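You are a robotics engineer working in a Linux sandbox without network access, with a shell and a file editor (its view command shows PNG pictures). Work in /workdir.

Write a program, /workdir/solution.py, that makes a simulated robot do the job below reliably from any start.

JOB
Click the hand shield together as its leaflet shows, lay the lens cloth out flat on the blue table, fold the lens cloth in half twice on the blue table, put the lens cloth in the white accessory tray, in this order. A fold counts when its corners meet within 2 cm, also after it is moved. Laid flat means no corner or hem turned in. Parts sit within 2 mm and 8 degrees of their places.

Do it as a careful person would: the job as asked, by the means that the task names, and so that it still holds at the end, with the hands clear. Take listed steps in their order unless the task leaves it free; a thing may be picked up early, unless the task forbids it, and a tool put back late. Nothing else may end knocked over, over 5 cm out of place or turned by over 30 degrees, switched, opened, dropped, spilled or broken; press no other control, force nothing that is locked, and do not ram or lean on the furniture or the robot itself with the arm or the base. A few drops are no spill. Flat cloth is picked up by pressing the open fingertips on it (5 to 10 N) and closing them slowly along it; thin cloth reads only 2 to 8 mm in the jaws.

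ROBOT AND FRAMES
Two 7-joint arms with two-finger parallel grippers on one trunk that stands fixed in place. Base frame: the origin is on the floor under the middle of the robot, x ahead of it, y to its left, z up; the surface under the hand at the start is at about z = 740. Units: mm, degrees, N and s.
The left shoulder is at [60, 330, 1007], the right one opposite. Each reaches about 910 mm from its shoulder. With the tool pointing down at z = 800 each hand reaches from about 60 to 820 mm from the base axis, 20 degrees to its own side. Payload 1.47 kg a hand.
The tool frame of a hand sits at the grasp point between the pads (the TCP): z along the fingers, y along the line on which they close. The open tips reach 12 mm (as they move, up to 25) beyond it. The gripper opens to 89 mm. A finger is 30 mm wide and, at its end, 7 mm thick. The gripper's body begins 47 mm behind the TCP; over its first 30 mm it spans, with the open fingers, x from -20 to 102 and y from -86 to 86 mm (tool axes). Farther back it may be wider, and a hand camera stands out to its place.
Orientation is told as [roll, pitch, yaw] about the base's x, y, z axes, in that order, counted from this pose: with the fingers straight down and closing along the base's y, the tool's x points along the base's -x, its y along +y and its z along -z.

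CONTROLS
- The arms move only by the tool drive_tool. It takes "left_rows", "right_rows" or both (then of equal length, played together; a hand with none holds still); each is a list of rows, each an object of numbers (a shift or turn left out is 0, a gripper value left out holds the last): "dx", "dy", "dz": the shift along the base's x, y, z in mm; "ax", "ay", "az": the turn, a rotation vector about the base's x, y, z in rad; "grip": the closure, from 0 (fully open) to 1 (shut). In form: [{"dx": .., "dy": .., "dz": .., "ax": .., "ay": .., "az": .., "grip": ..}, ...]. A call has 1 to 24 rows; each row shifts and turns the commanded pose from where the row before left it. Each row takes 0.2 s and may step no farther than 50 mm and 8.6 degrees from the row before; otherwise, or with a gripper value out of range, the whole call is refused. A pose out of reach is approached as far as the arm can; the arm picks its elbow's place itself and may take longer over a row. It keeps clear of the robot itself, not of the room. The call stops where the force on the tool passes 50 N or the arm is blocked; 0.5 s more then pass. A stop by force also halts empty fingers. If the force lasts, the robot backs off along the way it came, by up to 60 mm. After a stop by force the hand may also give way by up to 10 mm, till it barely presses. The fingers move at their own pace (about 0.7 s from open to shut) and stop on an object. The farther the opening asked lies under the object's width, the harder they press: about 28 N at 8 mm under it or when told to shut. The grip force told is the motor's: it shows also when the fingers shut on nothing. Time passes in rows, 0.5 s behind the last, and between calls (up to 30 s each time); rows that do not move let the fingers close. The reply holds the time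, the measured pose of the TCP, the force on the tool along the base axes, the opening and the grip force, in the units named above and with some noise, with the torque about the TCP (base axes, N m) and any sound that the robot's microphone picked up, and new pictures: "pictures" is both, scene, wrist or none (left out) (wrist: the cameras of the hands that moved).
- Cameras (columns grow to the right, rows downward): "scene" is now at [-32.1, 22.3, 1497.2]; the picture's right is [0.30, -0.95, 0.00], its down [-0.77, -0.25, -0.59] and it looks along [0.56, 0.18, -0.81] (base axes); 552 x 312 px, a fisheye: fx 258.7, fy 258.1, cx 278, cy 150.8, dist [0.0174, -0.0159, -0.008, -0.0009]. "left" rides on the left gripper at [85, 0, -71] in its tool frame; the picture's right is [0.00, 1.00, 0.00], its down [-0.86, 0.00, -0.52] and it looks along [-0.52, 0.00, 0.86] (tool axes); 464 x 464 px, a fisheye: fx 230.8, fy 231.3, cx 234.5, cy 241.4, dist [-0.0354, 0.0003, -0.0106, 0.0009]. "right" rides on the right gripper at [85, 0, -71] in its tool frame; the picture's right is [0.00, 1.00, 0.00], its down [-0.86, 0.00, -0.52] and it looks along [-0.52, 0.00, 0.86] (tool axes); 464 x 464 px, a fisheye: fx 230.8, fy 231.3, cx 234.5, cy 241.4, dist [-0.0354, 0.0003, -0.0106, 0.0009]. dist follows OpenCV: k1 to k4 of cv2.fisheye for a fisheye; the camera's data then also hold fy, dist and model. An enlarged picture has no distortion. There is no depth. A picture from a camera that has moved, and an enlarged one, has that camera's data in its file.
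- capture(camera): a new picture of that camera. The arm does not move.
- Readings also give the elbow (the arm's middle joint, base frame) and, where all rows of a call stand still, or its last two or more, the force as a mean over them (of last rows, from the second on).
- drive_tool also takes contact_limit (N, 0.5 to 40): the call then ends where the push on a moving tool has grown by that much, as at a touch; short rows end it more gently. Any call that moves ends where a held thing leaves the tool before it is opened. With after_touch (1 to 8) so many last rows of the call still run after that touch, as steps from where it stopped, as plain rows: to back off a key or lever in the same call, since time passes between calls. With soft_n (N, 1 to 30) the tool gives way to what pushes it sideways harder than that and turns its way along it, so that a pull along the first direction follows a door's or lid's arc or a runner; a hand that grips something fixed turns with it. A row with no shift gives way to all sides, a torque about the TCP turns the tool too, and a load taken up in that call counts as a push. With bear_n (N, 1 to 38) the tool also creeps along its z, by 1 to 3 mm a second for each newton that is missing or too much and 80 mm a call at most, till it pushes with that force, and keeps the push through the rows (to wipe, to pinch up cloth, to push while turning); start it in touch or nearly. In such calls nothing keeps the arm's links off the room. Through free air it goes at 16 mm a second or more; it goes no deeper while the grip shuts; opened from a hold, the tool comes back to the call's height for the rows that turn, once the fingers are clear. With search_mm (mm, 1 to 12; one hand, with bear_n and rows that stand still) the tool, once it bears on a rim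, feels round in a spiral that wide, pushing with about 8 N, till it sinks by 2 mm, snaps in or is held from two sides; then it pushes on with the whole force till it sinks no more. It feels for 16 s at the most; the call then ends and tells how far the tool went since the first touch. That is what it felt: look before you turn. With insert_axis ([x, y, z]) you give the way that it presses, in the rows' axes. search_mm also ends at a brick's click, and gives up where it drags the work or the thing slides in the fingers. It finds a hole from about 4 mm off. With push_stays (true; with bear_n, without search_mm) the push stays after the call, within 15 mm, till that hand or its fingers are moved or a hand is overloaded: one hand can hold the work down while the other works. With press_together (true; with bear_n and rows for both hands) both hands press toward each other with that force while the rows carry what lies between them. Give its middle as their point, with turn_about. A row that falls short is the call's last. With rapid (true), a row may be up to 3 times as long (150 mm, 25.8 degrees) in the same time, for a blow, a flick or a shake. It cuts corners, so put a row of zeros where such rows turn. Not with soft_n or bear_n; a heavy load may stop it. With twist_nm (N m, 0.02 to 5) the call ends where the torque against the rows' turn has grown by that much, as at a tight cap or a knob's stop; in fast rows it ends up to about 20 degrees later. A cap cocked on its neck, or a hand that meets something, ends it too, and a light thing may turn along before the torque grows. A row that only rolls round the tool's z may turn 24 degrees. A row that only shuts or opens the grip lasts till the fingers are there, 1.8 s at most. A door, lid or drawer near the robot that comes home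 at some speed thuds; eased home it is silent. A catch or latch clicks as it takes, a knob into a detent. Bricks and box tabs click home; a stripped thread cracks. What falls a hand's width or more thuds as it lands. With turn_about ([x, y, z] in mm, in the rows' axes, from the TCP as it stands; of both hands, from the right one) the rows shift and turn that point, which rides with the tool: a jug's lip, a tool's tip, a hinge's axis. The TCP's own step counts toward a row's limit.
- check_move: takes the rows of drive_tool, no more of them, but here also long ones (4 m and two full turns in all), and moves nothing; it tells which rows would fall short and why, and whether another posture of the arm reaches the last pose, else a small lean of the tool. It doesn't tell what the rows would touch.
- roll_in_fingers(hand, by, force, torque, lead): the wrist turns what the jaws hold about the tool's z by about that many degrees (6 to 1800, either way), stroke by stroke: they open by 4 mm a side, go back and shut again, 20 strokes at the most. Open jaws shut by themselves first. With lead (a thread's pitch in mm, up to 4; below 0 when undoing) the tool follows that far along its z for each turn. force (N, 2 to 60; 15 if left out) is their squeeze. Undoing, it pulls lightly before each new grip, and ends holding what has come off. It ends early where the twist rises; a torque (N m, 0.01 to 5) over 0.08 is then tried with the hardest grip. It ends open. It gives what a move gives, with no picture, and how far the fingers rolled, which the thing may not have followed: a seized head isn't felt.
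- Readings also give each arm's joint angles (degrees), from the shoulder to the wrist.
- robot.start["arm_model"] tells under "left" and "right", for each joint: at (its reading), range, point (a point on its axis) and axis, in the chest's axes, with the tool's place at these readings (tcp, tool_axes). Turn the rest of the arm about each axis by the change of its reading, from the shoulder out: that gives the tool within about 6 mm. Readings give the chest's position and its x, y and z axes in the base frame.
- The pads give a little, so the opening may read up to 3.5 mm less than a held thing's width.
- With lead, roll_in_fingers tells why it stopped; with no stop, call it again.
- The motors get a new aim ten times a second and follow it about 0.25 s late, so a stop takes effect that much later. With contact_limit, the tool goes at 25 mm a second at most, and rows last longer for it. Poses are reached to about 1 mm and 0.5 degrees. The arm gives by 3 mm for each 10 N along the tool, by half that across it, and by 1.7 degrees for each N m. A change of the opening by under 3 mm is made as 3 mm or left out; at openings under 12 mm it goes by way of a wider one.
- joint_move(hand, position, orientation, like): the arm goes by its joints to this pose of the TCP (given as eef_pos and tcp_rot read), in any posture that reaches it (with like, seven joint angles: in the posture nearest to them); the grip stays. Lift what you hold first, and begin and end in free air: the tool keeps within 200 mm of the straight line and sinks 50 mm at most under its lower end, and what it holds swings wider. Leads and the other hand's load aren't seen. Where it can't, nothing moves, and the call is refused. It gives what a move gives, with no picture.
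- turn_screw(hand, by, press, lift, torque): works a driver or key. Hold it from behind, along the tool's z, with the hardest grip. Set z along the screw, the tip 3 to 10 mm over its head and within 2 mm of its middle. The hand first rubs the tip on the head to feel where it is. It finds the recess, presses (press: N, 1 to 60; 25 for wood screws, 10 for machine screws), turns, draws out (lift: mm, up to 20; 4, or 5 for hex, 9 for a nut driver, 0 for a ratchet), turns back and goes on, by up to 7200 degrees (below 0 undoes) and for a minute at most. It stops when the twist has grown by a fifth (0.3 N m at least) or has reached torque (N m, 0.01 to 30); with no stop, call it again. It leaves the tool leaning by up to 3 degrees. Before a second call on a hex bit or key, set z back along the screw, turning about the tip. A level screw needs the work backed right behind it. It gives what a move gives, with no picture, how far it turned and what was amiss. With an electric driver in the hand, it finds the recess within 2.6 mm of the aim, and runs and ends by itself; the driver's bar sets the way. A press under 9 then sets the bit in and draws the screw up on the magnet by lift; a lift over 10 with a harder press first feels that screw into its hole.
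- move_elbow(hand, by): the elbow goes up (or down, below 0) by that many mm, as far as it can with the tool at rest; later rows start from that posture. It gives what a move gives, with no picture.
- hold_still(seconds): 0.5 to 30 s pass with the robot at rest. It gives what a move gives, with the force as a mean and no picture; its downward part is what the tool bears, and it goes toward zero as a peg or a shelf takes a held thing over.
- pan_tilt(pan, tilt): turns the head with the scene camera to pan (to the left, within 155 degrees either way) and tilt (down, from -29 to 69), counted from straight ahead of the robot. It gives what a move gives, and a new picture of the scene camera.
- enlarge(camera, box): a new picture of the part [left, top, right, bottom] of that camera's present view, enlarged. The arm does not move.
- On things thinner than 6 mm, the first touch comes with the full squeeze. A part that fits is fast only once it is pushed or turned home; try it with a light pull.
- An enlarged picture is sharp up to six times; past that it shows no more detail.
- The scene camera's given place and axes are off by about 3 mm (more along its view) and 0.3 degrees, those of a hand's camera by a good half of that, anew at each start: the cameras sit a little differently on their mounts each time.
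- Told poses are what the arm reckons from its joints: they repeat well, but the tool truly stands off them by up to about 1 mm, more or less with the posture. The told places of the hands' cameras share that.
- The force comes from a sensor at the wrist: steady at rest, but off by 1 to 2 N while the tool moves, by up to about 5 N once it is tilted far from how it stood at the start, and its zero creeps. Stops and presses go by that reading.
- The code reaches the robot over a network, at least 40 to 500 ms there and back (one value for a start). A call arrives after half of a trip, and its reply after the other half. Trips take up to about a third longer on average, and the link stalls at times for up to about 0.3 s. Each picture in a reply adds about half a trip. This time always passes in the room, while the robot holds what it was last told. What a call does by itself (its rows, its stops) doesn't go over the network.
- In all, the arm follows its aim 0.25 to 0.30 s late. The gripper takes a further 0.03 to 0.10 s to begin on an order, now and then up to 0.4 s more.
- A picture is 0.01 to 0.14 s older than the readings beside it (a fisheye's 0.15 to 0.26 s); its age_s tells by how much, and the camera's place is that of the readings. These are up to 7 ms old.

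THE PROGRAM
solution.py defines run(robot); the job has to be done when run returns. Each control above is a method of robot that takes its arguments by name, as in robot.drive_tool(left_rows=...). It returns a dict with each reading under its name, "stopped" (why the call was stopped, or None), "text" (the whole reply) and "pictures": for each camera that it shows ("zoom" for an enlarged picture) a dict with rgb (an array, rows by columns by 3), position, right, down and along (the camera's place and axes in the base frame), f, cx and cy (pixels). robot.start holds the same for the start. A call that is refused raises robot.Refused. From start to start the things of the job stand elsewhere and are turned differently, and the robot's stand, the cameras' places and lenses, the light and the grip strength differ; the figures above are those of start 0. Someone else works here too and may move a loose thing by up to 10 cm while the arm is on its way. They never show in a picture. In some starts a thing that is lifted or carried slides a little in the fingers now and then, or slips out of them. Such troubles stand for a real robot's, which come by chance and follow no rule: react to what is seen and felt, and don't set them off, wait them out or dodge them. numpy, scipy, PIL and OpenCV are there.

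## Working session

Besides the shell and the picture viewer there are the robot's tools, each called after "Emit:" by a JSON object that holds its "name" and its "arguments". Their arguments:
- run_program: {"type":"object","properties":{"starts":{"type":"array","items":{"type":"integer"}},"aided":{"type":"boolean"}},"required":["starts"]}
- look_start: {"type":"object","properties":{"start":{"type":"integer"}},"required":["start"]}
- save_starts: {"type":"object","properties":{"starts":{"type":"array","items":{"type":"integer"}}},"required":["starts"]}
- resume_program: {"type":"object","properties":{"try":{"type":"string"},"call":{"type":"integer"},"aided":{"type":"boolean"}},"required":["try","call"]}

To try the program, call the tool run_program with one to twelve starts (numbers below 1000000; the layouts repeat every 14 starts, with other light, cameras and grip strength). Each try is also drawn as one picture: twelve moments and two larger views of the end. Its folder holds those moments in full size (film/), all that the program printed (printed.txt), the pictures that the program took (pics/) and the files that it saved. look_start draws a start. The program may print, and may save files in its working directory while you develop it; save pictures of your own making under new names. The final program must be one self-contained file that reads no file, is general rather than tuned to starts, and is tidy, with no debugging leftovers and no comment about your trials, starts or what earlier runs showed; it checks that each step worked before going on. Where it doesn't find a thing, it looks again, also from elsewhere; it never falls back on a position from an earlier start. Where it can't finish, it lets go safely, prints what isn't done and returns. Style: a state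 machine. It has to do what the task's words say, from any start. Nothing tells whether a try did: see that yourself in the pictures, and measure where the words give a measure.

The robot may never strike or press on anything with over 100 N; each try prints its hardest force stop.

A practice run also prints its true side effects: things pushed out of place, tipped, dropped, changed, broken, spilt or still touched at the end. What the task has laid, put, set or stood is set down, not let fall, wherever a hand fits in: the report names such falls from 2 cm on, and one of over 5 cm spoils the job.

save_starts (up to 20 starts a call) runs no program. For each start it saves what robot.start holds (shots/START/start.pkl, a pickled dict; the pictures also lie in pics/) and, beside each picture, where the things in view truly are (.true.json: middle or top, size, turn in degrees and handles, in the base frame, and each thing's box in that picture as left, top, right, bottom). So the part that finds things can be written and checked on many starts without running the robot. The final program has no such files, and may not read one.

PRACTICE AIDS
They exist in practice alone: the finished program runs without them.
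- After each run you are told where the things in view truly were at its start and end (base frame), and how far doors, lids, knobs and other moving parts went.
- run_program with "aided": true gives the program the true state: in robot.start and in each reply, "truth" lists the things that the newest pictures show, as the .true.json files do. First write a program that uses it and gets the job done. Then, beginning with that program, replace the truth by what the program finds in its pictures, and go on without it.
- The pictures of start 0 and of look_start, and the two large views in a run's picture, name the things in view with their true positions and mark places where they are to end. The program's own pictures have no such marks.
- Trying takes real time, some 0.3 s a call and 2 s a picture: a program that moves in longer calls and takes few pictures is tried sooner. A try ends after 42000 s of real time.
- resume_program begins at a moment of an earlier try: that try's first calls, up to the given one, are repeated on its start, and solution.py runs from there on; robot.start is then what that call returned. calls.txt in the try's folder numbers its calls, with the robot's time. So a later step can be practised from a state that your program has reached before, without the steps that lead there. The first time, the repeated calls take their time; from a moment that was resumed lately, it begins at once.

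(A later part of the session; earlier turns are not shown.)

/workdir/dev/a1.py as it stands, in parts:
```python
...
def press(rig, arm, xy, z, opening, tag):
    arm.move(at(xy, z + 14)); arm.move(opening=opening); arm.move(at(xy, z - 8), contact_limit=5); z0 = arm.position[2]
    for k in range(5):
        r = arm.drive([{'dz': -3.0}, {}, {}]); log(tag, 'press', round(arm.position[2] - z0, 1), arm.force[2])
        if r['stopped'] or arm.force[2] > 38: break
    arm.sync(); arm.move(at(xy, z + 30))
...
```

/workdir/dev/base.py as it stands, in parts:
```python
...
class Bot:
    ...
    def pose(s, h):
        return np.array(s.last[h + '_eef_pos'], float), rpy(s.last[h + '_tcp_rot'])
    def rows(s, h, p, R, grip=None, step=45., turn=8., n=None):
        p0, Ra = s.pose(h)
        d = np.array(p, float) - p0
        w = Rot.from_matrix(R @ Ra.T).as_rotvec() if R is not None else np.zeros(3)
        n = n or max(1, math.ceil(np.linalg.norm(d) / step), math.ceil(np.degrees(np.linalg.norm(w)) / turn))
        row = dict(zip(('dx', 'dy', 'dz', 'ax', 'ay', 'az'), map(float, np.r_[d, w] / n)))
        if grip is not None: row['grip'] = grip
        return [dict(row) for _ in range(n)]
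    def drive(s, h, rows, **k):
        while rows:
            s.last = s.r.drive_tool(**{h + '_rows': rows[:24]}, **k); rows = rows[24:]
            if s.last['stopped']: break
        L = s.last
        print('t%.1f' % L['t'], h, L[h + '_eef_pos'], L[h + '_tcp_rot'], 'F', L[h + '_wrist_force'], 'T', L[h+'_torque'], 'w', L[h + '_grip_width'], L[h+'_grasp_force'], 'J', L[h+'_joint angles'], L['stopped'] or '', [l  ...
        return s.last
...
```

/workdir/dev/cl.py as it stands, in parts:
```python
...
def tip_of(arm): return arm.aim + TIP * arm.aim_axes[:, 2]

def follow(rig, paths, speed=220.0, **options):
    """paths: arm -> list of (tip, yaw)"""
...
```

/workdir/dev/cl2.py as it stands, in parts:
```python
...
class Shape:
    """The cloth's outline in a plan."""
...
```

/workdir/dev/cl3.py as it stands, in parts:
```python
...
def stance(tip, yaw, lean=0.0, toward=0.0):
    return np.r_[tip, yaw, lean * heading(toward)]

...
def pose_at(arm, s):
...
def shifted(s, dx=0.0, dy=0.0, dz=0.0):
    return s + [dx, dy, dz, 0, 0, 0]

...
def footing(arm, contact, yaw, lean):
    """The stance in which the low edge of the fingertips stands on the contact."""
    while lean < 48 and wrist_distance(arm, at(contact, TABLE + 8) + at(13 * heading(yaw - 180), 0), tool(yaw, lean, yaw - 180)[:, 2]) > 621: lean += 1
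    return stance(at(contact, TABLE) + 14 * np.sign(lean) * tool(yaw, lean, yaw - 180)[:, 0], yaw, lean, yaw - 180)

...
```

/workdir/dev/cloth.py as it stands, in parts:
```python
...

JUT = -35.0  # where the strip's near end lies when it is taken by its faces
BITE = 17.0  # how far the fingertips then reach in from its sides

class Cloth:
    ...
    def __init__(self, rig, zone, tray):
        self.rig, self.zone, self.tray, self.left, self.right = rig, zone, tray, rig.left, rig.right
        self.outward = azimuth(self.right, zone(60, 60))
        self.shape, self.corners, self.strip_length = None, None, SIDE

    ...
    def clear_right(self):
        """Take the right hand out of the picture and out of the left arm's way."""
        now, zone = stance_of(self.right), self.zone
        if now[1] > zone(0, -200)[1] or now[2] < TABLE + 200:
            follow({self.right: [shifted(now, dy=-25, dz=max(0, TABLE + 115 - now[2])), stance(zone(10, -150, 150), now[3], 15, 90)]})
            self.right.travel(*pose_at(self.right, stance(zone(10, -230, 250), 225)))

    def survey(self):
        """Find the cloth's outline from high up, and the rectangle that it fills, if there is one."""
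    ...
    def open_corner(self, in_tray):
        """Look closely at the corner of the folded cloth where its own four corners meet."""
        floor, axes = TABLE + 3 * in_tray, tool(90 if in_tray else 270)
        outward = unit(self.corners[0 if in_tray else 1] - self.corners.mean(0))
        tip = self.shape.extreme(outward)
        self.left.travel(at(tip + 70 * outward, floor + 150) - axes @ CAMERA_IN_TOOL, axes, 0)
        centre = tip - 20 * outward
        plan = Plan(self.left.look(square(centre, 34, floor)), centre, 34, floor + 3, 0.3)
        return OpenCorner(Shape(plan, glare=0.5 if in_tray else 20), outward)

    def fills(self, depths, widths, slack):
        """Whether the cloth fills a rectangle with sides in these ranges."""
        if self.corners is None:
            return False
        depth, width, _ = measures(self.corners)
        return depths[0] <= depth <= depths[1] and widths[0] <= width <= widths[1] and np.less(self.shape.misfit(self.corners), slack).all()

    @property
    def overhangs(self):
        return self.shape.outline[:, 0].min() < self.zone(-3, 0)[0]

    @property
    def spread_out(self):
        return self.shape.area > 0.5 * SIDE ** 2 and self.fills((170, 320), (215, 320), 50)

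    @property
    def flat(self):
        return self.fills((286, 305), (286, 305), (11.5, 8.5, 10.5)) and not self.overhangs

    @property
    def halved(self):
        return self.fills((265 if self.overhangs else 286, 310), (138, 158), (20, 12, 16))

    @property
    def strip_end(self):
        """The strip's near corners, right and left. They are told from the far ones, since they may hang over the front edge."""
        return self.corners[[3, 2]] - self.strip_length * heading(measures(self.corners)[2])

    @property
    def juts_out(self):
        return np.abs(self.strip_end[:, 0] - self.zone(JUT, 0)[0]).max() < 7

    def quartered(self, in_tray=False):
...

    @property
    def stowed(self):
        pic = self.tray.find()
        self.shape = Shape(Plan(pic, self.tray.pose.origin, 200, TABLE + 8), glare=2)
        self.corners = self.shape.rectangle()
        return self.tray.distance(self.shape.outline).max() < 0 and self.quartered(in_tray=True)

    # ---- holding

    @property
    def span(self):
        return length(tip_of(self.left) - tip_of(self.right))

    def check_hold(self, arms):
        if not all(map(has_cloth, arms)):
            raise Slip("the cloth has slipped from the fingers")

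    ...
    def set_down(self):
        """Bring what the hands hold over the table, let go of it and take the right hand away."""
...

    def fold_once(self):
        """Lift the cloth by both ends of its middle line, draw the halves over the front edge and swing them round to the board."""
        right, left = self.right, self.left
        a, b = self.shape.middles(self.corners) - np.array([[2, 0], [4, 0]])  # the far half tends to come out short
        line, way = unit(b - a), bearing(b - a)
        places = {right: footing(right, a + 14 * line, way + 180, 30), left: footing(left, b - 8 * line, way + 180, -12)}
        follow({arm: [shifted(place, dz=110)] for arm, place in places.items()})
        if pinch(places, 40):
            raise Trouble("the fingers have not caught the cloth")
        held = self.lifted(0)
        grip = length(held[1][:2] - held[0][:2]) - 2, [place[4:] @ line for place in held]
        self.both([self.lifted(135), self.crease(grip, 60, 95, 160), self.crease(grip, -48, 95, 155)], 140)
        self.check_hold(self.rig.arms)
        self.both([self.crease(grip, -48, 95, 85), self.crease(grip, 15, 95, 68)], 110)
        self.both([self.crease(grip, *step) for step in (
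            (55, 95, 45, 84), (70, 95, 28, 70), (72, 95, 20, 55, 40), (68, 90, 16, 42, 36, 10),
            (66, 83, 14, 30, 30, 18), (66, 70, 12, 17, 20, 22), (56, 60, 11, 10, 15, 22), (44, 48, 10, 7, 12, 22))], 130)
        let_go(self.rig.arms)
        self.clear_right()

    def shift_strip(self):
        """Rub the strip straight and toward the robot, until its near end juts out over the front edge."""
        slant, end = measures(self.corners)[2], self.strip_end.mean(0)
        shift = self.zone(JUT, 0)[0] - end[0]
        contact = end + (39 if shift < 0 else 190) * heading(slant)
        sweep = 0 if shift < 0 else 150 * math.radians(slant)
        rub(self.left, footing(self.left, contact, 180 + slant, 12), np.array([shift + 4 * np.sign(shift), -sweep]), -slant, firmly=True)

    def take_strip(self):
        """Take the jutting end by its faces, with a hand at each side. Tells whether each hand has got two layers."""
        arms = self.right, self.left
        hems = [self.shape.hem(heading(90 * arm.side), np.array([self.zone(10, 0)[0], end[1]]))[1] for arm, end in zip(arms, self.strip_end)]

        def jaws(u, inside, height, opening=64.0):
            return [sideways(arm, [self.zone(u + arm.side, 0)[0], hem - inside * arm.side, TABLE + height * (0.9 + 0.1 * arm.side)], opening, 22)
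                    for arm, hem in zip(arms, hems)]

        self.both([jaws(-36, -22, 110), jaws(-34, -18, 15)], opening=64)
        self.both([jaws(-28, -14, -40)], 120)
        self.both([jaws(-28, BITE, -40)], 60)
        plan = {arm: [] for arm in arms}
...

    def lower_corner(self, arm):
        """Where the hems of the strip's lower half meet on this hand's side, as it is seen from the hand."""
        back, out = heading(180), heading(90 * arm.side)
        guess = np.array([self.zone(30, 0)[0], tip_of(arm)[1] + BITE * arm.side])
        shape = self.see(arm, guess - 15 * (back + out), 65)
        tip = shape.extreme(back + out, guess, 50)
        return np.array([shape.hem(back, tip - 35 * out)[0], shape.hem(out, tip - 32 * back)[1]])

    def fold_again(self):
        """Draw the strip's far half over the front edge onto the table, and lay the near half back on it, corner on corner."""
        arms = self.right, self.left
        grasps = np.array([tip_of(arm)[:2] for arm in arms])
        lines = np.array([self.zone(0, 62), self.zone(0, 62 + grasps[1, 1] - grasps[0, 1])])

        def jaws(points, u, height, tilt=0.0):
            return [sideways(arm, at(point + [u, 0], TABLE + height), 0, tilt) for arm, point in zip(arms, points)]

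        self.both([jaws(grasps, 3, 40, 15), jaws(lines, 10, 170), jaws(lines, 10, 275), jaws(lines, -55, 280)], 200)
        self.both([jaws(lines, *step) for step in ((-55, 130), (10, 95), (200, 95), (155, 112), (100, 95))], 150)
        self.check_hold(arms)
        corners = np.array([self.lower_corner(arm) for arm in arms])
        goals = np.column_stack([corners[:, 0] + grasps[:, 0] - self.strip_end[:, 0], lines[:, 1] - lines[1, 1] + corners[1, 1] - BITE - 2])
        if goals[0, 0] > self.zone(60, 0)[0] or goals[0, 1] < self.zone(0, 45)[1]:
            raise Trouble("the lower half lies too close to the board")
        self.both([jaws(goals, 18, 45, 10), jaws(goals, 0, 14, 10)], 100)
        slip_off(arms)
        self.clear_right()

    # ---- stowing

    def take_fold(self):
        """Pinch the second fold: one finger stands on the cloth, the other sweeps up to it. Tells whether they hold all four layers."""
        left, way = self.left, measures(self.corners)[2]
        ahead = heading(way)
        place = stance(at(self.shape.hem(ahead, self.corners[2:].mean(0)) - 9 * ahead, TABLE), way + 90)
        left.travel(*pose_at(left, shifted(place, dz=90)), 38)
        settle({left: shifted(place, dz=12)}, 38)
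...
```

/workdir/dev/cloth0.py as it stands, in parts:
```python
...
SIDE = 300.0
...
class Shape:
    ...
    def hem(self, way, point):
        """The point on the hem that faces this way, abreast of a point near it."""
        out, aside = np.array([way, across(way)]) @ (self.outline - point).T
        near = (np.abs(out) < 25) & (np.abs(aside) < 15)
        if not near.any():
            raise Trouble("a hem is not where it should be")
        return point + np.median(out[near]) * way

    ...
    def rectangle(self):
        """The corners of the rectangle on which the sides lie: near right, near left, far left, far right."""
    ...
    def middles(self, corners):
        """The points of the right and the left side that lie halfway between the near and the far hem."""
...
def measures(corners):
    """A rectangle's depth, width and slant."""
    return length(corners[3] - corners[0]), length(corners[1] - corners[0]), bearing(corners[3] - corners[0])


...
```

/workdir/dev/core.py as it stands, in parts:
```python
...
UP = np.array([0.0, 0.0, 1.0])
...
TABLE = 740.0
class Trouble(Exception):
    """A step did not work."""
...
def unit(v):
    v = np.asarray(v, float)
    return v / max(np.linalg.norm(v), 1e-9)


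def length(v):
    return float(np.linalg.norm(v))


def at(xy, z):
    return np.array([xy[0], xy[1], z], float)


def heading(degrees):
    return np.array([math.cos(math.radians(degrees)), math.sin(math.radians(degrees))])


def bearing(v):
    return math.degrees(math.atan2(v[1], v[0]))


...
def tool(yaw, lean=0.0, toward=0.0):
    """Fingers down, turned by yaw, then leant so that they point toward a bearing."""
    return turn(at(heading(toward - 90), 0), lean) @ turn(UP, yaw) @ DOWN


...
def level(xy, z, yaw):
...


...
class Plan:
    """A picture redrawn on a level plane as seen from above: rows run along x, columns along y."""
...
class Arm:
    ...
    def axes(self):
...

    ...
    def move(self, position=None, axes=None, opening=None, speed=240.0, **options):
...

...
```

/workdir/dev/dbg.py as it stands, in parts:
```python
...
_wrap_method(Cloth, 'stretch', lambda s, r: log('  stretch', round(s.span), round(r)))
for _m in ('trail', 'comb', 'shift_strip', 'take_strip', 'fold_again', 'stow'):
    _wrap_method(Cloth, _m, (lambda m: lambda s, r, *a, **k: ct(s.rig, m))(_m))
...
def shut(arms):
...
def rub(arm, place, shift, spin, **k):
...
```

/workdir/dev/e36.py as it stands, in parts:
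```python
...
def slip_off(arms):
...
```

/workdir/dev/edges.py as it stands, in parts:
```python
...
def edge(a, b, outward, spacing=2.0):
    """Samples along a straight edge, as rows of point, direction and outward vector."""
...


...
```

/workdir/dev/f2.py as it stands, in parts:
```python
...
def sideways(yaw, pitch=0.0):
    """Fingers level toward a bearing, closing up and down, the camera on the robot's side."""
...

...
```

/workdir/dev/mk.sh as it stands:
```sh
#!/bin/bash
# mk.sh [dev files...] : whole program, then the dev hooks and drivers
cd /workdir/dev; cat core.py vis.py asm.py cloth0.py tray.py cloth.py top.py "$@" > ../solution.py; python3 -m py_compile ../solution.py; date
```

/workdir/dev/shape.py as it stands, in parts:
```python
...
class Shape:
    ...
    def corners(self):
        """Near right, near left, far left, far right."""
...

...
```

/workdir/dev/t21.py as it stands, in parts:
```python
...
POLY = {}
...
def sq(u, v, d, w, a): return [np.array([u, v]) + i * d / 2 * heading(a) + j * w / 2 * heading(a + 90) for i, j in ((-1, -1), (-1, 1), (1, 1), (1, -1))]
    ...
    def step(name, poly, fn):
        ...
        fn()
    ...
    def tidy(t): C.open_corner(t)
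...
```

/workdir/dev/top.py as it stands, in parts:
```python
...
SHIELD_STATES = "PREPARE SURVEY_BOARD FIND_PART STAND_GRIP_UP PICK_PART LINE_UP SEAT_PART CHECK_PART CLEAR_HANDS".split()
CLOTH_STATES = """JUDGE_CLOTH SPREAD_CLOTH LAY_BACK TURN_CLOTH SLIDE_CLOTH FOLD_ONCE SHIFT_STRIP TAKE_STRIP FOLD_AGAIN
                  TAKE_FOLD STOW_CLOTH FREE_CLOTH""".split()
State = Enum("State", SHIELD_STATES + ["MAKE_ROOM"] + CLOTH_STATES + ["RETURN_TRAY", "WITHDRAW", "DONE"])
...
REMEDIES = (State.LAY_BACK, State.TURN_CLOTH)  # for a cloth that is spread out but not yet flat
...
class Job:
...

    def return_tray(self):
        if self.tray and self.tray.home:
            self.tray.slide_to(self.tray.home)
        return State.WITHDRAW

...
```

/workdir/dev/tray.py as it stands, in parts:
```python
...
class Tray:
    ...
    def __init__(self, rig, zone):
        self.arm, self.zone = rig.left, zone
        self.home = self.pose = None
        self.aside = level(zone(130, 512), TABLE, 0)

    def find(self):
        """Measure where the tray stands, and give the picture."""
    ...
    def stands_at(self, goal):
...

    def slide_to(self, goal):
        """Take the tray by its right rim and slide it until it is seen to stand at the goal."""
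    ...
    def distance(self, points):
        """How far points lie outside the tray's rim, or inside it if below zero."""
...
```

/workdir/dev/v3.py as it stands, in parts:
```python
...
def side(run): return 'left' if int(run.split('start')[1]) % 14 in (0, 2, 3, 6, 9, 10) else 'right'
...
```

```bash
cd /workdir/dev; for f in core vis asm cloth0 tray cloth top; do cp $f.py ${f}_069.py; done
python3 - <<'E'
import re
s = open('cloth.py').read()
def rep(a, b, n=1):
    global s
    assert s.count(a) == n, (a, s.count(a)); s = s.replace(a, b)
rep('''JUT = -35.0  # where the strip's near end lies when it is taken by its faces
BITE = 17.0  # how far the fingertips then reach in from its sides''', '''JUT = -35.0  # where the folded cloth's near end lies when it is taken by its faces
BITE = 17.0  # how far the fingertips then reach in from the strip's sides''')
rep('self.shape, self.corners, self.strip_length = None, None, SIDE', 'self.shape, self.corners, self.depth = None, None, SIDE')
rep('''        floor, axes = TABLE + 3 * in_tray, tool(90 if in_tray else 270)
        outward = unit(self.corners[0 if in_tray else 1] - self.corners.mean(0))''', '''        floor, axes = TABLE + 3 * in_tray, tool(270, 18 * in_tray, 45)
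        outward = unit(self.corners[2 if in_tray else 1] - self.corners.mean(0))''')
a, b = s.index('    @property\n    def halved'), s.index('    @property\n    def placed')
s = s[:a] + '''    @property
    def halved(self):
        return self.fills((265 if self.overhangs else 286, 310), (138, 158), (20, 12, 16))

    @property
    def quartered(self):
        return self.fills((113 if self.overhangs else 134, 160), (134, 160), (20, 12, 20))

    @property
    def near_end(self):
        """The folded cloth's near corners, right and left. They are told from the far ones, since they may hang over the front edge."""
        return self.corners[[3, 2]] - self.depth * heading(measures(self.corners)[2])

    @property
    def juts_out(self):
        return np.abs(self.near_end[:, 0] - self.zone(JUT, 0)[0]).max() < 7

''' + s[b:]
a, b = s.index('    @property\n    def stowed'), s.index('    # ---- holding')
s = s[:a] + '''    @property
    def stowed(self):
        pic = self.tray.find()
        self.shape = Shape(Plan(pic, self.tray.pose.origin, 200, TABLE + 8), glare=2)
        self.corners = self.shape.rectangle()
        return self.tray.distance(self.shape.outline).max() < 0 and self.quartered

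''' + s[b:]
rep('''self.shape.middles(self.corners) - np.array([[2, 0], [4, 0]])  # the far half tends to come out short''', 'self.shape.middles(self.corners)')
a, b = s.index('    def shift_strip'), s.index('    def lower_corner')
s = s[:a] + '''    def shift(self):
        """Rub the folded cloth straight and toward the robot, until its near end juts out over the front edge."""
        slant, end = measures(self.corners)[2], self.near_end.mean(0)
        shift = self.zone(JUT, 0)[0] - end[0]
        contact = end + (39 if shift < 0 else 0.63 * self.depth) * heading(slant)
        sweep = 0 if shift < 0 else self.depth / 2 * math.radians(slant)
        rub(self.left, footing(self.left, contact, 180 + slant, 12), np.array([shift + 4 * np.sign(shift), -sweep]), -slant, firmly=True)

    def take_end(self, arms, bite):
        """Take the jutting end by its faces, each hand at the corner of its own side."""
        ends = dict(zip((self.right, self.left), self.near_end))
        hems = {arm: self.shape.hem(heading(90 * arm.side), np.array([self.zone(10, 0)[0], ends[arm][1]]))[1] for arm in arms}

        def jaws(arm, u, inside, height, opening=64.0):
            point = [self.zone(u + arm.side, 0)[0], hems[arm] - inside * arm.side, TABLE + height * (0.9 + 0.1 * arm.side)]
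            return sideways(arm, point, opening, 22)

        for speed, steps in ((220, ((-36, -22, 110), (-34, -18, 15))), (120, ((-28, -14, -40),)), (60, ((-28, bite, -40),))):
            follow({arm: [jaws(arm, *step) for step in steps] for arm in arms}, speed, 64)
        plan = {arm: [] for arm in arms}
        for u, height, opening in ((-29.5, -32, 54), (-31, -25, 44), (-32, -17, 34), (-30.5, -10, 24), (-28, -2, 14)):
            for arm in arms:
                plan[arm] += arm.rows(*pose_at(arm, jaws(arm, u, bite, height, opening)), opening, count=1)
        self.rig.drive({arm: rows + [{}] for arm, rows in plan.items()})
        shut(arms)

''' + s[b:]
rep('self.strip_end[:, 0], lines', 'self.near_end[:, 0], lines')
a = s.index('    # ---- stowing')
s = s[:a] + '''    def corners_meet(self, in_tray):
        """Pat down the corner at which the quarters are open, and tell whether their four corners are seen to meet there."""
        left, corner = self.left, self.open_corner(in_tray)
        place = stance(at(corner.top - 8 * corner.outward, TABLE + 3 + 3 * in_tray), 270)
        follow({left: [shifted(place, dz=45), shifted(place, dz=6)]}, 120, opening=0)
        press({left: 8 * [{}]}, 4)
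        with suppress(Slip):
            left.move(left.aim + 60 * UP)
        return self.open_corner(in_tray).scatter < (17 if in_tray else 15)

    def stow(self):
        """Draw the quarters by their open corner in over the tray's rim. The hand turns as they trail behind it."""
        left, tray = self.left, self.tray.pose
        start, end = tip_of(left)[:2], tray([54, 68, 0])[:2]
        knots = np.array([start, start + 70 * heading(75), end - 200 * heading(tray.yaw + 45), end])
        points = interpolate.BSpline(4 * [0] + 4 * [1], knots, 3)(np.linspace(0, 1, 25))
        way, path = 135 + measures(self.corners)[2], [sideways(left, at(start + [3, 0], TABLE + 36), 0, 15)]
        for before, point in zip(points, points[1:]):
            way += math.degrees(length(point - before) / 106 * math.sin(math.radians(bearing(point - before) - way)))
            height = np.interp(length(point - end), [0, 110, 190, 260, 330], [12, 36, 52, 52, 40])
            path.append(stance(at(point, TABLE + height), way + 45, np.interp(length(point - end), [60, 420], [0, 38]), way + 135))
        follow({left: path}, 140)
        self.check_hold([left])
        outward = tray.axes[:, 0]
        left.drive(left.rows(opening=20) + [{}] + left.rows(left.aim + 22 * outward + 10 * UP, speed=50) + left.rows(left.aim + 70 * UP))


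'''
open('cloth.py', 'w').write(s)

s = open('tray.py').read()
rep('''        self.aside = level(zone(130, 512), TABLE, 0)''', '''        self.aside, self.at_hand = level(zone(130, 512), TABLE, 0), level(zone(205, 378), TABLE, 0)''')
open('tray.py', 'w').write(s)

s = open('top.py').read()
rep('''FOLD_ONCE SHIFT_STRIP TAKE_STRIP FOLD_AGAIN
                  TAKE_FOLD STOW_CLOTH FREE_CLOTH''', '''FOLD_ONCE SHIFT_CLOTH TAKE_STRIP FOLD_AGAIN
                  FETCH_TRAY TAKE_QUARTERS STOW_CLOTH FREE_CLOTH''')
a, b = s.index('    def fold_once'), s.index('    def return_tray')
s = s[:a] + '''    def fold_once(self):
        cloth, self.remedies = self.cloth, iter(REMEDIES)
        cloth.fold_once()
        self.loose_corners = 135
        cloth.survey()
        if not cloth.halved:
            raise Trouble("the halves do not lie on each other")
        cloth.depth = max(measures(cloth.corners)[0], SIDE - 3)
        self.cloth_steps, self.tries = 2, 0
        return State.SHIFT_CLOTH

    def judge_folded(self):
        """Look at the folded cloth, and choose what comes next."""
        cloth, twice = self.cloth, self.cloth_steps == 3
        self.tries += 1
        cloth.survey()
        if not (cloth.quartered if twice else cloth.halved) or self.tries > 7:
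            raise Trouble("the folded cloth is not fit to be taken")
        if not cloth.juts_out:
            return State.SHIFT_CLOTH
        return State.TAKE_QUARTERS if twice else State.TAKE_STRIP

    def shift_cloth(self):
        self.cloth.shift()
        return self.judge_folded()

    def take_strip(self):
        arms = self.rig.arms
        self.cloth.take_end(arms, BITE)
        if all(1.2 < arm.opening < 6 for arm in arms):
            return State.FOLD_AGAIN
        slip_off(arms)
        self.cloth.clear_right()
        return self.judge_folded()

    def fold_again(self):
        cloth = self.cloth
        cloth.fold_again()
        cloth.survey()
        if not (cloth.quartered and cloth.corners_meet(in_tray=False)):
            raise Trouble("the quarters do not lie on each other")
        cloth.depth = measures(cloth.corners)[0]
        self.cloth_steps, self.tries = 3, 0
        return State.FETCH_TRAY

    def fetch_tray(self):
        self.tray.slide_to(self.tray.at_hand)
        return self.judge_folded()

    def take_quarters(self):
        left = self.rig.left
        self.cloth.take_end([left], 24)
        if 2.0 < left.opening < 9:
            return State.STOW_CLOTH
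        slip_off([left])
        return self.judge_folded()

    def stow_cloth(self):
        cloth, self.loose_corners = self.cloth, 45
        cloth.stow()
        if not (cloth.stowed and cloth.corners_meet(in_tray=True)):
            raise Trouble("the cloth does not lie folded in the tray")
        self.cloth_steps = 4
        return State.RETURN_TRAY

    def free_cloth(self):
        self.cloth.set_down()
        return State.JUDGE_CLOTH if self.tray.stands_at(self.tray.aside) else State.MAKE_ROOM

''' + s[b:]
open('top.py', 'w').write(s)
s = open('dbg.py').read()
rep("('trail', 'comb', 'shift_strip', 'take_strip', 'fold_again', 'stow')", "('trail', 'comb', 'shift', 'take_end', 'fold_again', 'stow')")
open('dbg.py', 'w').write(s)
E
./mk.sh dbg.py; cat t21.py; ls ../runs | tail -30; cat ../runs/068*/printed.txt | tail -30
```

```text
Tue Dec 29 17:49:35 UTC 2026
import sys, pickle; sys.path.insert(0,'/workdir'); sys.path.insert(0,'/workdir/dev')
import fake; from fake import *
POLY = {}
def _plan(self, pic, centre, half, z, step=1.0):
    self.pic, self.z, self.step = pic, z, step; half = np.broadcast_to(half, 2); self.origin = np.asarray(centre[:2], float) - half
    i, j = np.mgrid[:int(2 * half[0] / step) + 1, :int(2 * half[1] / step) + 1]
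    self.x, self.y = self.origin[0] + i * step, self.origin[1] + j * step; self.seen = np.ones(i.shape, bool)
    self.rgb = np.zeros(i.shape + (3,), np.uint8); self.rgb[:] = (90, 140, 210)
    cv2.fillPoly(self.rgb, [np.round(self.cell(np.array(POLY['p'], float) + POLY['o'])).astype(np.int32)], (230, 200, 60)); self.rgb += np.random.randint(0, 3, self.rgb.shape).astype(np.uint8)
S.Plan.__init__ = _plan
S.hem_near = lambda pic, p, w: p
S.Tray.find = lambda self: S.look_over(self.arm, self.pose.origin[:2] + [0, -40], 330)
def sq(u, v, d, w, a): return [np.array([u, v]) + i * d / 2 * heading(a) + j * w / 2 * heading(a + 90) for i, j in ((-1, -1), (-1, 1), (1, 1), (1, -1))]
only = sys.argv[2:]
for k in map(int, sys.argv[1].split(',')):
    f = Fake(k); f.grip = 2.0; f.o = np.r_[ZONES[k], 740]; rig = S.Rig(f); rig.note(f.reply()); rig.left.sync(); rig.right.sync()
    z = S.Zone.__new__(S.Zone); z.origin = POLY['o'] = S.SEEN['o'] = np.array(ZONES[k], float); T = S.Tray(rig, z); C = S.Cloth(rig, z, T)
    print('==== layout', k); rig.right.park()
    def step(name, poly, fn):
        if only and name not in only: return
        print('--', name)
        if poly is not None: POLY['p'] = poly; f.quiet = True; C.survey(); f.quiet = False
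        fn()
    T.pose = level(z(265, 400), 740, -20); f.quiet = bool(only); T.slide_to(T.aside); f.quiet = False
    step('round', sq(140, 130, 90, 180, 10), lambda: (C.trail(False, None), POLY.update(p=[(25, 45), (150, 40), (260, 100), (130, 120)]), rig.left.move(rig.left.aim + [130, 100, 90]), C.take_tail(),
         POLY.update(p=[(300, 25), (300, 280), (60, 160)]), C.take_next_corner(), C.spread()))
    for comb in (False,):
        step('lay', sq(170, 160, 250, 280, -8), lambda: C.lay_back())
    step('slide', sq(115, 180, 226, 290, 5), lambda: (print(C.spread_out, C.overhangs, C.placed), C.slide(True)))
    step('turn', sq(165, 175, 290, 265, 0), C.turn_round)
    step('fold1', sq(168, 182, 293, 293, 3), lambda: (print(C.flat, C.placed), C.fold_once()))
    def tidy(t): C.open_corner(t)
    step('tidy', sq(123, 95, 150, 152, 0), lambda: tidy(False))
    def intray(): POLY['p'] = sq(130, 512, 150, 152, 0); T.find(); C.shape = S.Shape(S.Plan(None, T.pose.origin, 200, 748)); C.corners = C.shape.rectangle(); tidy(True)
    step('intray', None, intray)
    POLY['bare'] = [0, 6]; step('fold2', sq(160, 105, 300, 148, 7), lambda: (print(C.halved), C.shift_strip(), POLY.update(p=sq(115, 108, 300, 148, 0)), C.survey(), print(C.halved, C.juts_out), C.take_strip(), POLY.update(p=sq(105, 121, 150, 148, 0)), C.fold_again()))
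    step('stow', sq(123, 95, 150, 152, 0), lambda: (C.take_fold(), C.stow(), T.slide_to(level(z(265, 460), 740, 20))))
062_start148
063_start148
064_start148
065_start148
066_start172
066_start173
066_start174
066_start175
066_start176
066_start177
066_start178
066_start179
066_start180
066_start181
066_start182
066_start183
067_start148
068_start148
069_start184
069_start185
069_start186
069_start187
069_start188
069_start189
069_start190
069_start191
069_start192
069_start193
069_start194
069_start195
start t306 [[23,191,3],[25,186,1],[20,189,2],[23,179,1]] all 12 [150. 151.  -3.] [3. 1. 4.]
pat t315 [[23,191,3],[25,186,1],[20,189,2],[23,179,1]] all 12 0.0
TAKE_FOLD t342 [[17,193,3],[19,188,1],[14,192,2],[17,182,1]] all 11 [150. 152.  -3.] [3. 1. 4.] 18.1 4.1
STOW_CLOTH t358 [[57,440,7],[59,443,5],[56,441,6],[64,443,5]] all 8 [149. 153.   0.] [3. 1. 4.] 18.1 0.0
RETURN_TRAY t374 [[178,359,7],[179,363,5],[177,359,6],[184,363,5]] all 8 [149. 153.   0.] [3. 1. 4.] 18.1 30.0
WITHDRAW t380 [[178,359,7],[179,363,5],[177,359,6],[184,363,5]] all 8 [149. 153.   0.] [3. 1. 4.] 18.1 30.0
```

```bash
cd /workdir/dev; python3 - <<'E'
s = open('t21.py').read()
a = s.index("    def tidy(t)")
s = s[:a] + '''    def tidy(t): C.corners_meet(t)
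    step('tidy', sq(93, 110, 150, 152, 0), lambda: tidy(False))
    POLY['bare'] = [0, 6]; step('fold2', sq(160, 105, 300, 148, 7), lambda: (print(C.halved), C.shift(), POLY.update(p=sq(115, 108, 300, 148, 0)), C.survey(), print(C.halved, C.juts_out), C.take_end(rig.arms, 17), POLY.update(p=sq(105, 121, 150, 148, 0)), C.fold_again()))
    def stow():
        C.depth = 150; T.slide_to(T.at_hand); C.survey(); print(C.quartered); C.shift(); POLY.update(p=sq(40, 110, 150, 152, 0)); C.survey(); print(C.quartered, C.juts_out)
        C.take_end([rig.left], 24); C.stow(); POLY['p'] = sq(205, 378, 150, 152, 0); T.find(); C.shape = S.Shape(S.Plan(None, T.pose.origin, 200, 748)); C.corners = C.shape.rectangle(); tidy(True)
        T.slide_to(level(z(265, 460), 740, 20))
    step('stow', sq(93, 110, 150, 152, 0), stow)
'''
open('t21.py', 'w').write(s)
E
cat fake.py; cd /tmp && python3 /workdir/dev/t21.py 0,1,7 tidy stow 2>&1 | cut -c1-220
```

```text
import sys, pickle; sys.path.insert(0,'/workdir'); sys.path.insert(0,'/workdir/dev')
import numpy as np, solution as S, clear
from core import *
S.log = lambda *a: None; S.peek = lambda *a, **k: None; S.ct = S.peek; S.Arm.look = S.peek; S.Rig.note = S._note
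class Fake:
    """Kinematic stand-in: reports reach, joint margins and clearance between the arms."""
    class Refused(Exception): pass
    def __init__(self, k, grip=4.2):
        self.start = pickle.load(open(f'/workdir/shots/{k}/start.pkl', 'rb')); self.s = dict(self.start); self.grip = grip
        self.m = {h: Kinematics(self.start['arm_model'][h], np.array(self.start['chest position']), self.start['chest axes']) for h in ('left', 'right')}
        self.J = {h: np.radians(self.start[h + '_joint angles']) for h in self.m}; self.pose = {h: self.m[h].forward(self.J[h])[:2] for h in self.m}; self.t = 0; self.quiet = False
    def reply(self):
        for h in self.m:
            self.s[h + '_eef_pos'] = list(self.pose[h][0]); self.s[h + '_tcp_rot'] = angles_of(self.pose[h][1]); self.s[h + '_joint angles'] = list(np.degrees(self.J[h]))
        return dict(self.s, stopped=None, text='')
    def joint_move(self, hand, position, orientation, like=None):
        R = Rotation.from_euler('xyz', orientation, degrees=True).as_matrix() @ DOWN
        self.pose[hand] = np.array(position), R; self.J[hand] = self.m[hand].posture(*self.pose[hand]); self.t += 3
        print('  joint_move', hand, np.round(position)); return self.reply()
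    def drive_tool(self, left_rows=None, right_rows=None, **o):
        rows = {h: r for h, r in (('left', left_rows), ('right', right_rows)) if r}; worst = {h: 999 for h in rows}; g = (999,); low = {h: 999 for h in rows}
        for i in range(len(next(iter(rows.values())))):
            self.t += .2
            for h, r in rows.items():
                r = r[i]; d = np.array([r.get(k, 0) for k in ('dx', 'dy', 'dz', 'ax', 'ay', 'az')], float)
                assert length(d[:3]) <= 50 and length(d[3:]) <= .1501, d
                P, R = self.pose[h]; self.pose[h] = P + d[:3], Rotation.from_rotvec(d[3:]).as_matrix() @ R
                if 'grip' in r: self.s[h + '_grasp_force'] = 28; self.s[h + '_grip_width'] = max(self.grip, 88.8 * (1 - r['grip']))
                seed = self.J[h].copy(); seed[2] *= .7; j = self.m[h].solve(*self.pose[h], seed)
                if j is None: worst[h] = -999
                else: self.J[h] = j; worst[h] = min(worst[h], self.m[h].margin(j))
            g = min(g, clear.gap(self.m['left'], self.J['left'], self.m['right'], self.J['right']) + (str(np.round(self.pose['right'][0] - self.o).astype(int)),))
        if 'bear_n' in o:
            for h in rows:
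                P, R = self.pose[h]; self.pose[h] = P - UP * (P[2] + 25 * R[2, 2] - 13 * abs(R[2, 0]) - 740), R
        self.t += .7
        if not self.quiet and 'bear_n' not in o: print('  t%.0f' % self.t, ' '.join('%s %s lean %d margin %d J%s' % (h[0], np.round(self.pose[h][0] + 25 * self.pose[h][1][:, 2] - self.o).astype(int), np.degrees(np.arccos(min(1, -self.pose[h][1][2, 2]))), worst[h], np.degrees(self.J[h])[[2, 4, 5, 6]].astype(int)) for h in rows), 'gap', g)
        return self.reply()
ZONES = {0: (320, 322.5), 1: (370, 172.5), 7: (370, 122.5)}
def make_old(k):
    f = Fake(k); f.o = np.r_[ZONES[k], 740]; rig = S.Rig(f); rig.note(f.reply()); rig.left.sync(); rig.right.sync()
    return f, rig, S.Cloth(rig, S.Zone(ZONES[k]))
==== layout 0
  t1 r [ 141 -367  240] lean 0 margin 30 J[   7    0   69 -144] gap (305, 5, 5, '[ 141 -367  265]')
  joint_move right [ 330. -480. 1020.]
  t5 r [  10 -802  255] lean 0 margin 42 J[  0   0  75 -29] gap (377, 1, 1, '[  10 -802  280]')
-- tidy
  t27 l [-31 151  54] lean 0 margin 13 J[ 7  5 36 54] gap (367, 1, 1, '[  10 -802  280]')
  t29 l [ 25 180   9] lean 0 margin 17 J[ 4  0 24 58] gap (395, 1, 1, '[  10 -802  280]')
  t32 l [ 25 180  60] lean 0 margin 24 J[ 0  0 35 58] gap (424, 1, 1, '[  10 -802  280]')
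  t34 l [-31 151  54] lean 0 margin 13 J[ 0  0 36 57] gap (388, 1, 1, '[  10 -802  280]')
-- stow
  t40 l [ 64 472 226] lean 5 margin 54 J[ -9   8  67 -61] gap (424, 1, 1, '[  10 -802  280]')
  t42 l [130 405 103] lean 0 margin 76 J[ -1   0  53 -46] gap (509, 0, 1, '[  10 -802  280]')
  t43 l [130 405  45] lean 0 margin 73 J[ -1   0  45 -46] gap (520, 0, 0, '[  10 -802  280]')
  t45 l [130 405  13] lean 0 margin 73 J[  0   0  41 -45] gap (520, 0, 0, '[  10 -802  280]')
  t46 l [130 405  13] lean 0 margin 73 J[  0   0  41 -45] gap (520, 0, 0, '[  10 -802  280]')
  t48 l [205 271  13] lean 0 margin 67 J[  1  -1  39 -28] gap (519, 0, 1, '[  10 -802  280]')
  t49 l [205 271  98] lean 0 margin 67 J[  1   0  50 -29] gap (507, 0, 1, '[  10 -802  280]')
  t51 l [139 338 226] lean 5 margin 69 J[ -1   4  62 -43] gap (476, 0, 1, '[  10 -802  280]')
  t53 l [104 195 246] lean 5 margin 52 J[  3   4  63 -31] gap (404, 1, 1, '[  10 -802  280]')
True
  t55 l [ 71 110  63] lean 11 margin 17 J[  5  13  21 -29] gap (394, 1, 1, '[  10 -802  280]')
  t56 l [ 72 110  -1] lean 11 margin 17 J[  2  28   5 -41] gap (436, 1, 1, '[  10 -802  280]')
  t60 l [ 15 110  18] lean 11 margin 7 J[  3  24  10 -41] gap (414, 1, 1, '[  10 -802  280]')
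  t60 l [ 15 110  48] lean 11 margin 7 J[  6  19  20 -37] gap (385, 1, 1, '[  10 -802  280]')
  t63 l [104 195 246] lean 5 margin 14 J[  2   4  63 -31] gap (374, 1, 1, '[  10 -802  280]')
True True
  t65 l [-40 178  33] lean 49 margin 40 J[ -10   36   70 -102] gap (402, 1, 1, '[  10 -802  280]')
  t67 l [-34 174 -22] lean 49 margin 41 J[  -5   40   63 -106] gap (514, 0, 1, '[  10 -802  280]')
  t68 l [-34 136 -22] lean 49 margin 35 J[  -1   43   59 -107] gap (518, 0, 1, '[  10 -802  280]')
  t70 l [-29 157   3] lean 49 margin 36 J[  -1   39   63 -103] gap (515, 0, 1, '[  10 -802  280]')
  t71 l [-29 157   3] lean 49 margin 38 J[   0   39   63 -103] gap (515, 0, 1, '[  10 -802  280]')
  t77 l [190 380  33] lean 3 margin 38 J[   3   -5   52 -123] gap (489, 0, 1, '[  10 -802  280]')
  t78 l [259 446  12] lean 0 margin 44 J[   2   -2   59 -128] gap (520, 0, 0, '[  10 -802  280]')
  t80 l [281 446  92] lean 0 margin 30 J[   1   -1   72 -128] gap (520, 0, 0, '[  10 -802  280]')
  t83 l [139 338 226] lean 5 margin 39 J[ -3   4  62 -43] gap (476, 0, 1, '[  10 -802  280]')
  t87 l [352 442  43] lean 17 margin 47 J[-9  5 39 53] gap (486, 0, 1, '[  10 -802  280]')
  t89 l [273 448  12] lean 0 margin 36 J[-3  3 62 49] gap (520, 0, 0, '[  10 -802  280]')
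  t92 l [273 448  60] lean 0 margin 35 J[ 0  0 67 50] gap (520, 0, 0, '[  10 -802  280]')
  t94 l [352 442  43] lean 17 margin 41 J[-2 -2 39 57] gap (520, 0, 0, '[  10 -802  280]')
  t97 l [139 338 226] lean 5 margin 55 J[  5   3  62 -42] gap (478, 0, 1, '[  10 -802  280]')
  t99 l [205 271 103] lean 0 margin 69 J[  4  -1  51 -28] gap (485, 0, 1, '[  10 -802  280]')
  t100 l [205 271  45] lean 0 margin 68 J[  3  -1  43 -28] gap (512, 0, 1, '[  10 -802  280]')
  t102 l [205 271  13] lean 0 margin 67 J[  1   0  39 -28] gap (516, 0, 1, '[  10 -802  280]')
  t103 l [205 271  13] lean 0 margin 67 J[  1   0  39 -28] gap (518, 0, 1, '[  10 -802  280]')
  t105 l [302 359  13] lean 0 margin 51 J[ -2   2  55 -13] gap (520, 0, 0, '[  10 -802  280]')
  t106 l [302 359  98] lean 0 margin 47 J[ -1   1  65 -12] gap (520, 0, 0, '[  10 -802  280]')
  t108 l [199 420 226] lean 5 margin 53 J[  0   4  69 -44] gap (520, 0, 0, '[  10 -802  280]')
==== layout 1
  t6 r [ -40 -652  255] lean 0 margin 39 J[ -4  -2  75 -26] gap (329, 5, 5, '[  64 -333  286]')
  joint_move left [566. 532. 991.]
-- tidy
  t27 l [-31 151  54] lean 0 margin 15 J[10  6 35 86] gap (405, 1, 1, '[ -40 -652  280]')
  t29 l [ 25 180   9] lean 0 margin 18 J[ 3  0 24 85] gap (423, 1, 1, '[ -40 -652  280]')
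  t32 l [ 25 180  60] lean 0 margin 24 J[ 0  0 35 85] gap (440, 1, 1, '[ -40 -652  280]')
  t34 l [-31 151  54] lean 0 margin 14 J[ 2  1 35 90] gap (429, 1, 1, '[ -40 -652  280]')
-- stow
  t40 l [ 64 472 226] lean 6 margin 52 J[-14   4  61 -43] gap (447, 1, 1, '[ -40 -652  280]')
  t42 l [130 404 103] lean 0 margin 62 J[ -2   0  49 -29] gap (480, 1, 1, '[ -40 -652  280]')
  t43 l [130 404  45] lean 0 margin 61 J[ -1   0  40 -29] gap (516, 0, 1, '[ -40 -652  280]')
  t45 l [130 404  13] lean 0 margin 60 J[  0   0  36 -29] gap (523, 0, 1, '[ -40 -652  280]')
  t46 l [130 404  13] lean 0 margin 60 J[  0   0  36 -29] gap (528, 0, 1, '[ -40 -652  280]')
  t48 l [205 270  13] lean 0 margin 60 J[  2  -1  38 -11] gap (522, 0, 1, '[ -40 -652  280]')
  t49 l [205 270  98] lean 0 margin 65 J[  1   0  50 -11] gap (508, 0, 1, '[ -40 -652  280]')
  t51 l [139 338 226] lean 6 margin 63 J[ -1   2  59 -24] gap (468, 1, 1, '[ -40 -652  280]')
  t53 l [104 195 246] lean 6 margin 52 J[ 5  2 62 -7] gap (422, 1, 1, '[ -40 -652  280]')
True
  t55 l [ 71 110  63] lean 12 margin 23 J[10  0 19  8] gap (423, 1, 1, '[ -40 -652  280]')
  t56 l [ 72 110  -1] lean 12 margin 23 J[  5 -15   5  19] gap (444, 1, 1, '[ -40 -652  280]')
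  t60 l [ 15 110  18] lean 12 margin 12 J[  0 -10   8  17] gap (440, 1, 1, '[ -40 -652  280]')
  t60 l [ 15 110  48] lean 12 margin 13 J[ 0 -6 16 14] gap (441, 1, 1, '[ -40 -652  280]')
  t63 l [104 195 246] lean 6 margin 18 J[-6 -1 62 -3] gap (443, 1, 1, '[ -40 -652  280]')
True True
  t65 l [-40 178  33] lean 49 margin 19 J[-23  56  58 -97] gap (444, 1, 1, '[ -40 -652  280]')
  t67 l [-34 174 -22] lean 49 margin 22 J[ -12   67   55 -109] gap (489, 1, 1, '[ -40 -652  280]')
  t68 l [-34 136 -22] lean 49 margin 21 J[  -3   74   51 -109] gap (508, 0, 1, '[ -40 -652  280]')
  t70 l [-29 157   3] lean 49 margin 21 J[  -2   66   53 -103] gap (499, 0, 1, '[ -40 -652  280]')
  t71 l [-29 157   3] lean 49 margin 22 J[  -2   66   53 -103] gap (499, 0, 1, '[ -40 -652  280]')
  t77 l [190 380  33] lean 3 margin 22 J[   1   -2   48 -109] gap (470, 1, 1, '[ -40 -652  280]')
  t78 l [259 446  12] lean 0 margin 58 J[   1    0   51 -116] gap (528, 0, 0, '[ -40 -652  280]')
  t80 l [281 446  92] lean 0 margin 50 J[   0    0   64 -115] gap (528, 0, 0, '[ -40 -652  280]')
  t83 l [139 338 226] lean 6 margin 56 J[ -2   2  59 -24] gap (468, 1, 1, '[ -40 -652  280]')
  t87 l [352 442  43] lean 18 margin 57 J[-9 -1 36 70] gap (477, 1, 1, '[ -40 -652  280]')
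  t89 l [273 448  12] lean 0 margin 54 J[-1  1 53 62] gap (528, 0, 0, '[ -40 -652  280]')
  t92 l [273 448  60] lean 0 margin 54 J[ 0  0 59 63] gap (528, 0, 0, '[ -40 -652  280]')
  t94 l [352 442  43] lean 18 margin 56 J[-3 -7 36 74] gap (528, 0, 0, '[ -40 -652  280]')
  t97 l [139 338 226] lean 6 margin 63 J[  5   3  59 -24] gap (466, 1, 1, '[ -40 -652  280]')
  t99 l [205 271 103] lean 0 margin 63 J[  4  -1  50 -11] gap (479, 1, 1, '[ -40 -652  280]')
  t100 l [205 271  45] lean 0 margin 66 J[  3  -1  42 -11] gap (514, 0, 1, '[ -40 -652  280]')
  t102 l [205 271  13] lean 0 margin 65 J[  1   0  38 -11] gap (518, 0, 1, '[ -40 -652  280]')
  t103 l [205 271  13] lean 0 margin 65 J[  1   0  38 -11] gap (521, 0, 1, '[ -40 -652  280]')
  t105 l [302 359  13] lean 0 margin 58 J[-2  2 52  0] gap (525, 0, 1, '[ -40 -652  280]')
  t106 l [302 359  98] lean 0 margin 55 J[-2  1 62  0] gap (528, 0, 0, '[ -40 -652  280]')
  t108 l [199 420 226] lean 6 margin 62 J[  0   3  64 -29] gap (513, 0, 1, '[ -40 -652  280]')
==== layout 7
  t6 r [ -40 -603  255] lean 0 margin 40 J[ -5  -2  75 -26] gap (165, 5, 5, '[  60 -296  321]')
-- tidy
  t28 l [-31 151  54] lean 0 margin 16 J[11  6 35 96] gap (414, 1, 1, '[ -40 -602  280]')
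  t29 l [ 25 180   9] lean 0 margin 18 J[ 3  0 24 94] gap (430, 1, 1, '[ -40 -602  280]')
  t33 l [ 25 180  60] lean 0 margin 24 J[ 0  0 35 94] gap (440, 1, 1, '[ -40 -602  280]')
  t34 l [-31 151  54] lean 0 margin 15 J[  3   1  35 100] gap (438, 1, 1, '[ -40 -602  280]')
-- stow
  t40 l [ 64 472 226] lean 5 margin 50 J[-16   1  60 -37] gap (452, 1, 1, '[ -40 -602  280]')
  t42 l [130 405 103] lean 0 margin 56 J[ -2   0  47 -24] gap (466, 1, 1, '[ -40 -602  280]')
  t43 l [130 405  45] lean 0 margin 55 J[ -1   0  38 -24] gap (506, 0, 1, '[ -40 -602  280]')
  t45 l [130 405  13] lean 0 margin 55 J[  0   0  34 -24] gap (514, 0, 1, '[ -40 -602  280]')
  t46 l [130 405  13] lean 0 margin 55 J[  0   0  34 -24] gap (521, 0, 1, '[ -40 -602  280]')
  t48 l [205 271  13] lean 0 margin 55 J[ 2 -1 37 -5] gap (516, 0, 1, '[ -40 -602  280]')
  t49 l [205 271  98] lean 0 margin 63 J[ 1  0 49 -6] gap (497, 1, 1, '[ -40 -602  280]')
  t51 l [139 338 226] lean 5 margin 59 J[ -1   1  59 -17] gap (457, 1, 1, '[ -40 -602  280]')
  t53 l [104 195 246] lean 5 margin 52 J[ 5  1 62  0] gap (425, 1, 1, '[ -40 -602  280]')
True
  t55 l [ 71 110  63] lean 11 margin 26 J[12 -4 20 20] gap (427, 1, 1, '[ -40 -602  280]')
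  t56 l [ 72 110  -1] lean 11 margin 25 J[  6 -23   7  34] gap (441, 1, 1, '[ -40 -602  280]')
  t60 l [ 15 110  18] lean 11 margin 15 J[  1 -18   9  33] gap (438, 1, 1, '[ -40 -602  280]')
  t61 l [ 15 110  48] lean 11 margin 15 J[  0 -11  17  27] gap (444, 1, 1, '[ -40 -602  280]')
  t63 l [104 195 246] lean 5 margin 20 J[-7 -2 62  4] gap (449, 1, 1, '[ -40 -602  280]')
True True
  t66 l [-40 178  33] lean 49 margin 12 J[-32  64  52 -95] gap (454, 1, 1, '[ -40 -602  280]')
  t67 l [-34 174 -22] lean 49 margin 17 J[ -17   78   54 -110] gap (478, 1, 1, '[ -40 -602  280]')
  t68 l [-34 136 -22] lean 49 margin 18 J[  -6   86   50 -111] gap (497, 0, 1, '[ -40 -602  280]')
  t70 l [-29 157   3] lean 49 margin 17 J[  -4   77   51 -104] gap (488, 1, 1, '[ -40 -602  280]')
  t71 l [-29 157   3] lean 49 margin 18 J[  -2   77   50 -104] gap (489, 1, 1, '[ -40 -602  280]')
  t77 l [190 380  33] lean 3 margin 18 J[   0   -1   46 -105] gap (458, 1, 1, '[ -40 -602  280]')
  t78 l [259 446  12] lean 0 margin 62 J[   0    0   48 -112] gap (529, 0, 0, '[ -40 -602  280]')
  t80 l [281 446  92] lean 0 margin 58 J[   0    0   60 -111] gap (529, 0, 0, '[ -40 -602  280]')
  t84 l [139 338 226] lean 5 margin 59 J[ -1   1  59 -17] gap (456, 1, 1, '[ -40 -602  280]')
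  t87 l [352 442  43] lean 17 margin 60 J[-9 -3 34 76] gap (466, 1, 1, '[ -40 -602  280]')
  t89 l [273 448  12] lean 0 margin 62 J[ 0  0 50 67] gap (529, 0, 0, '[ -40 -602  280]')
  t92 l [273 448  60] lean 0 margin 62 J[ 0  0 56 67] gap (529, 0, 0, '[ -40 -602  280]')
  t94 l [352 442  43] lean 17 margin 63 J[-4 -9 34 80] gap (529, 0, 0, '[ -40 -602  280]')
  t97 l [139 338 226] lean 5 margin 59 J[  4   2  59 -18] gap (453, 1, 1, '[ -40 -602  280]')
  t99 l [205 271 103] lean 0 margin 60 J[ 4 -1 50 -5] gap (465, 1, 1, '[ -40 -602  280]')
  t100 l [205 271  45] lean 0 margin 64 J[ 3 -1 41 -5] gap (505, 1, 1, '[ -40 -602  280]')
  t102 l [205 271  13] lean 0 margin 63 J[ 1  0 37 -6] gap (512, 0, 1, '[ -40 -602  280]')
  t103 l [205 271  13] lean 0 margin 63 J[ 1  0 37 -6] gap (515, 0, 1, '[ -40 -602  280]')
  t105 l [302 359  13] lean 0 margin 63 J[-3  2 50  4] gap (519, 0, 1, '[ -40 -602  280]')
  t107 l [302 359  98] lean 0 margin 60 J[-2  1 60  5] gap (529, 0, 0, '[ -40 -602  280]')
  t108 l [199 420 226] lean 5 margin 67 J[  0   2  62 -24] gap (502, 0, 1, '[ -40 -602  280]')
```

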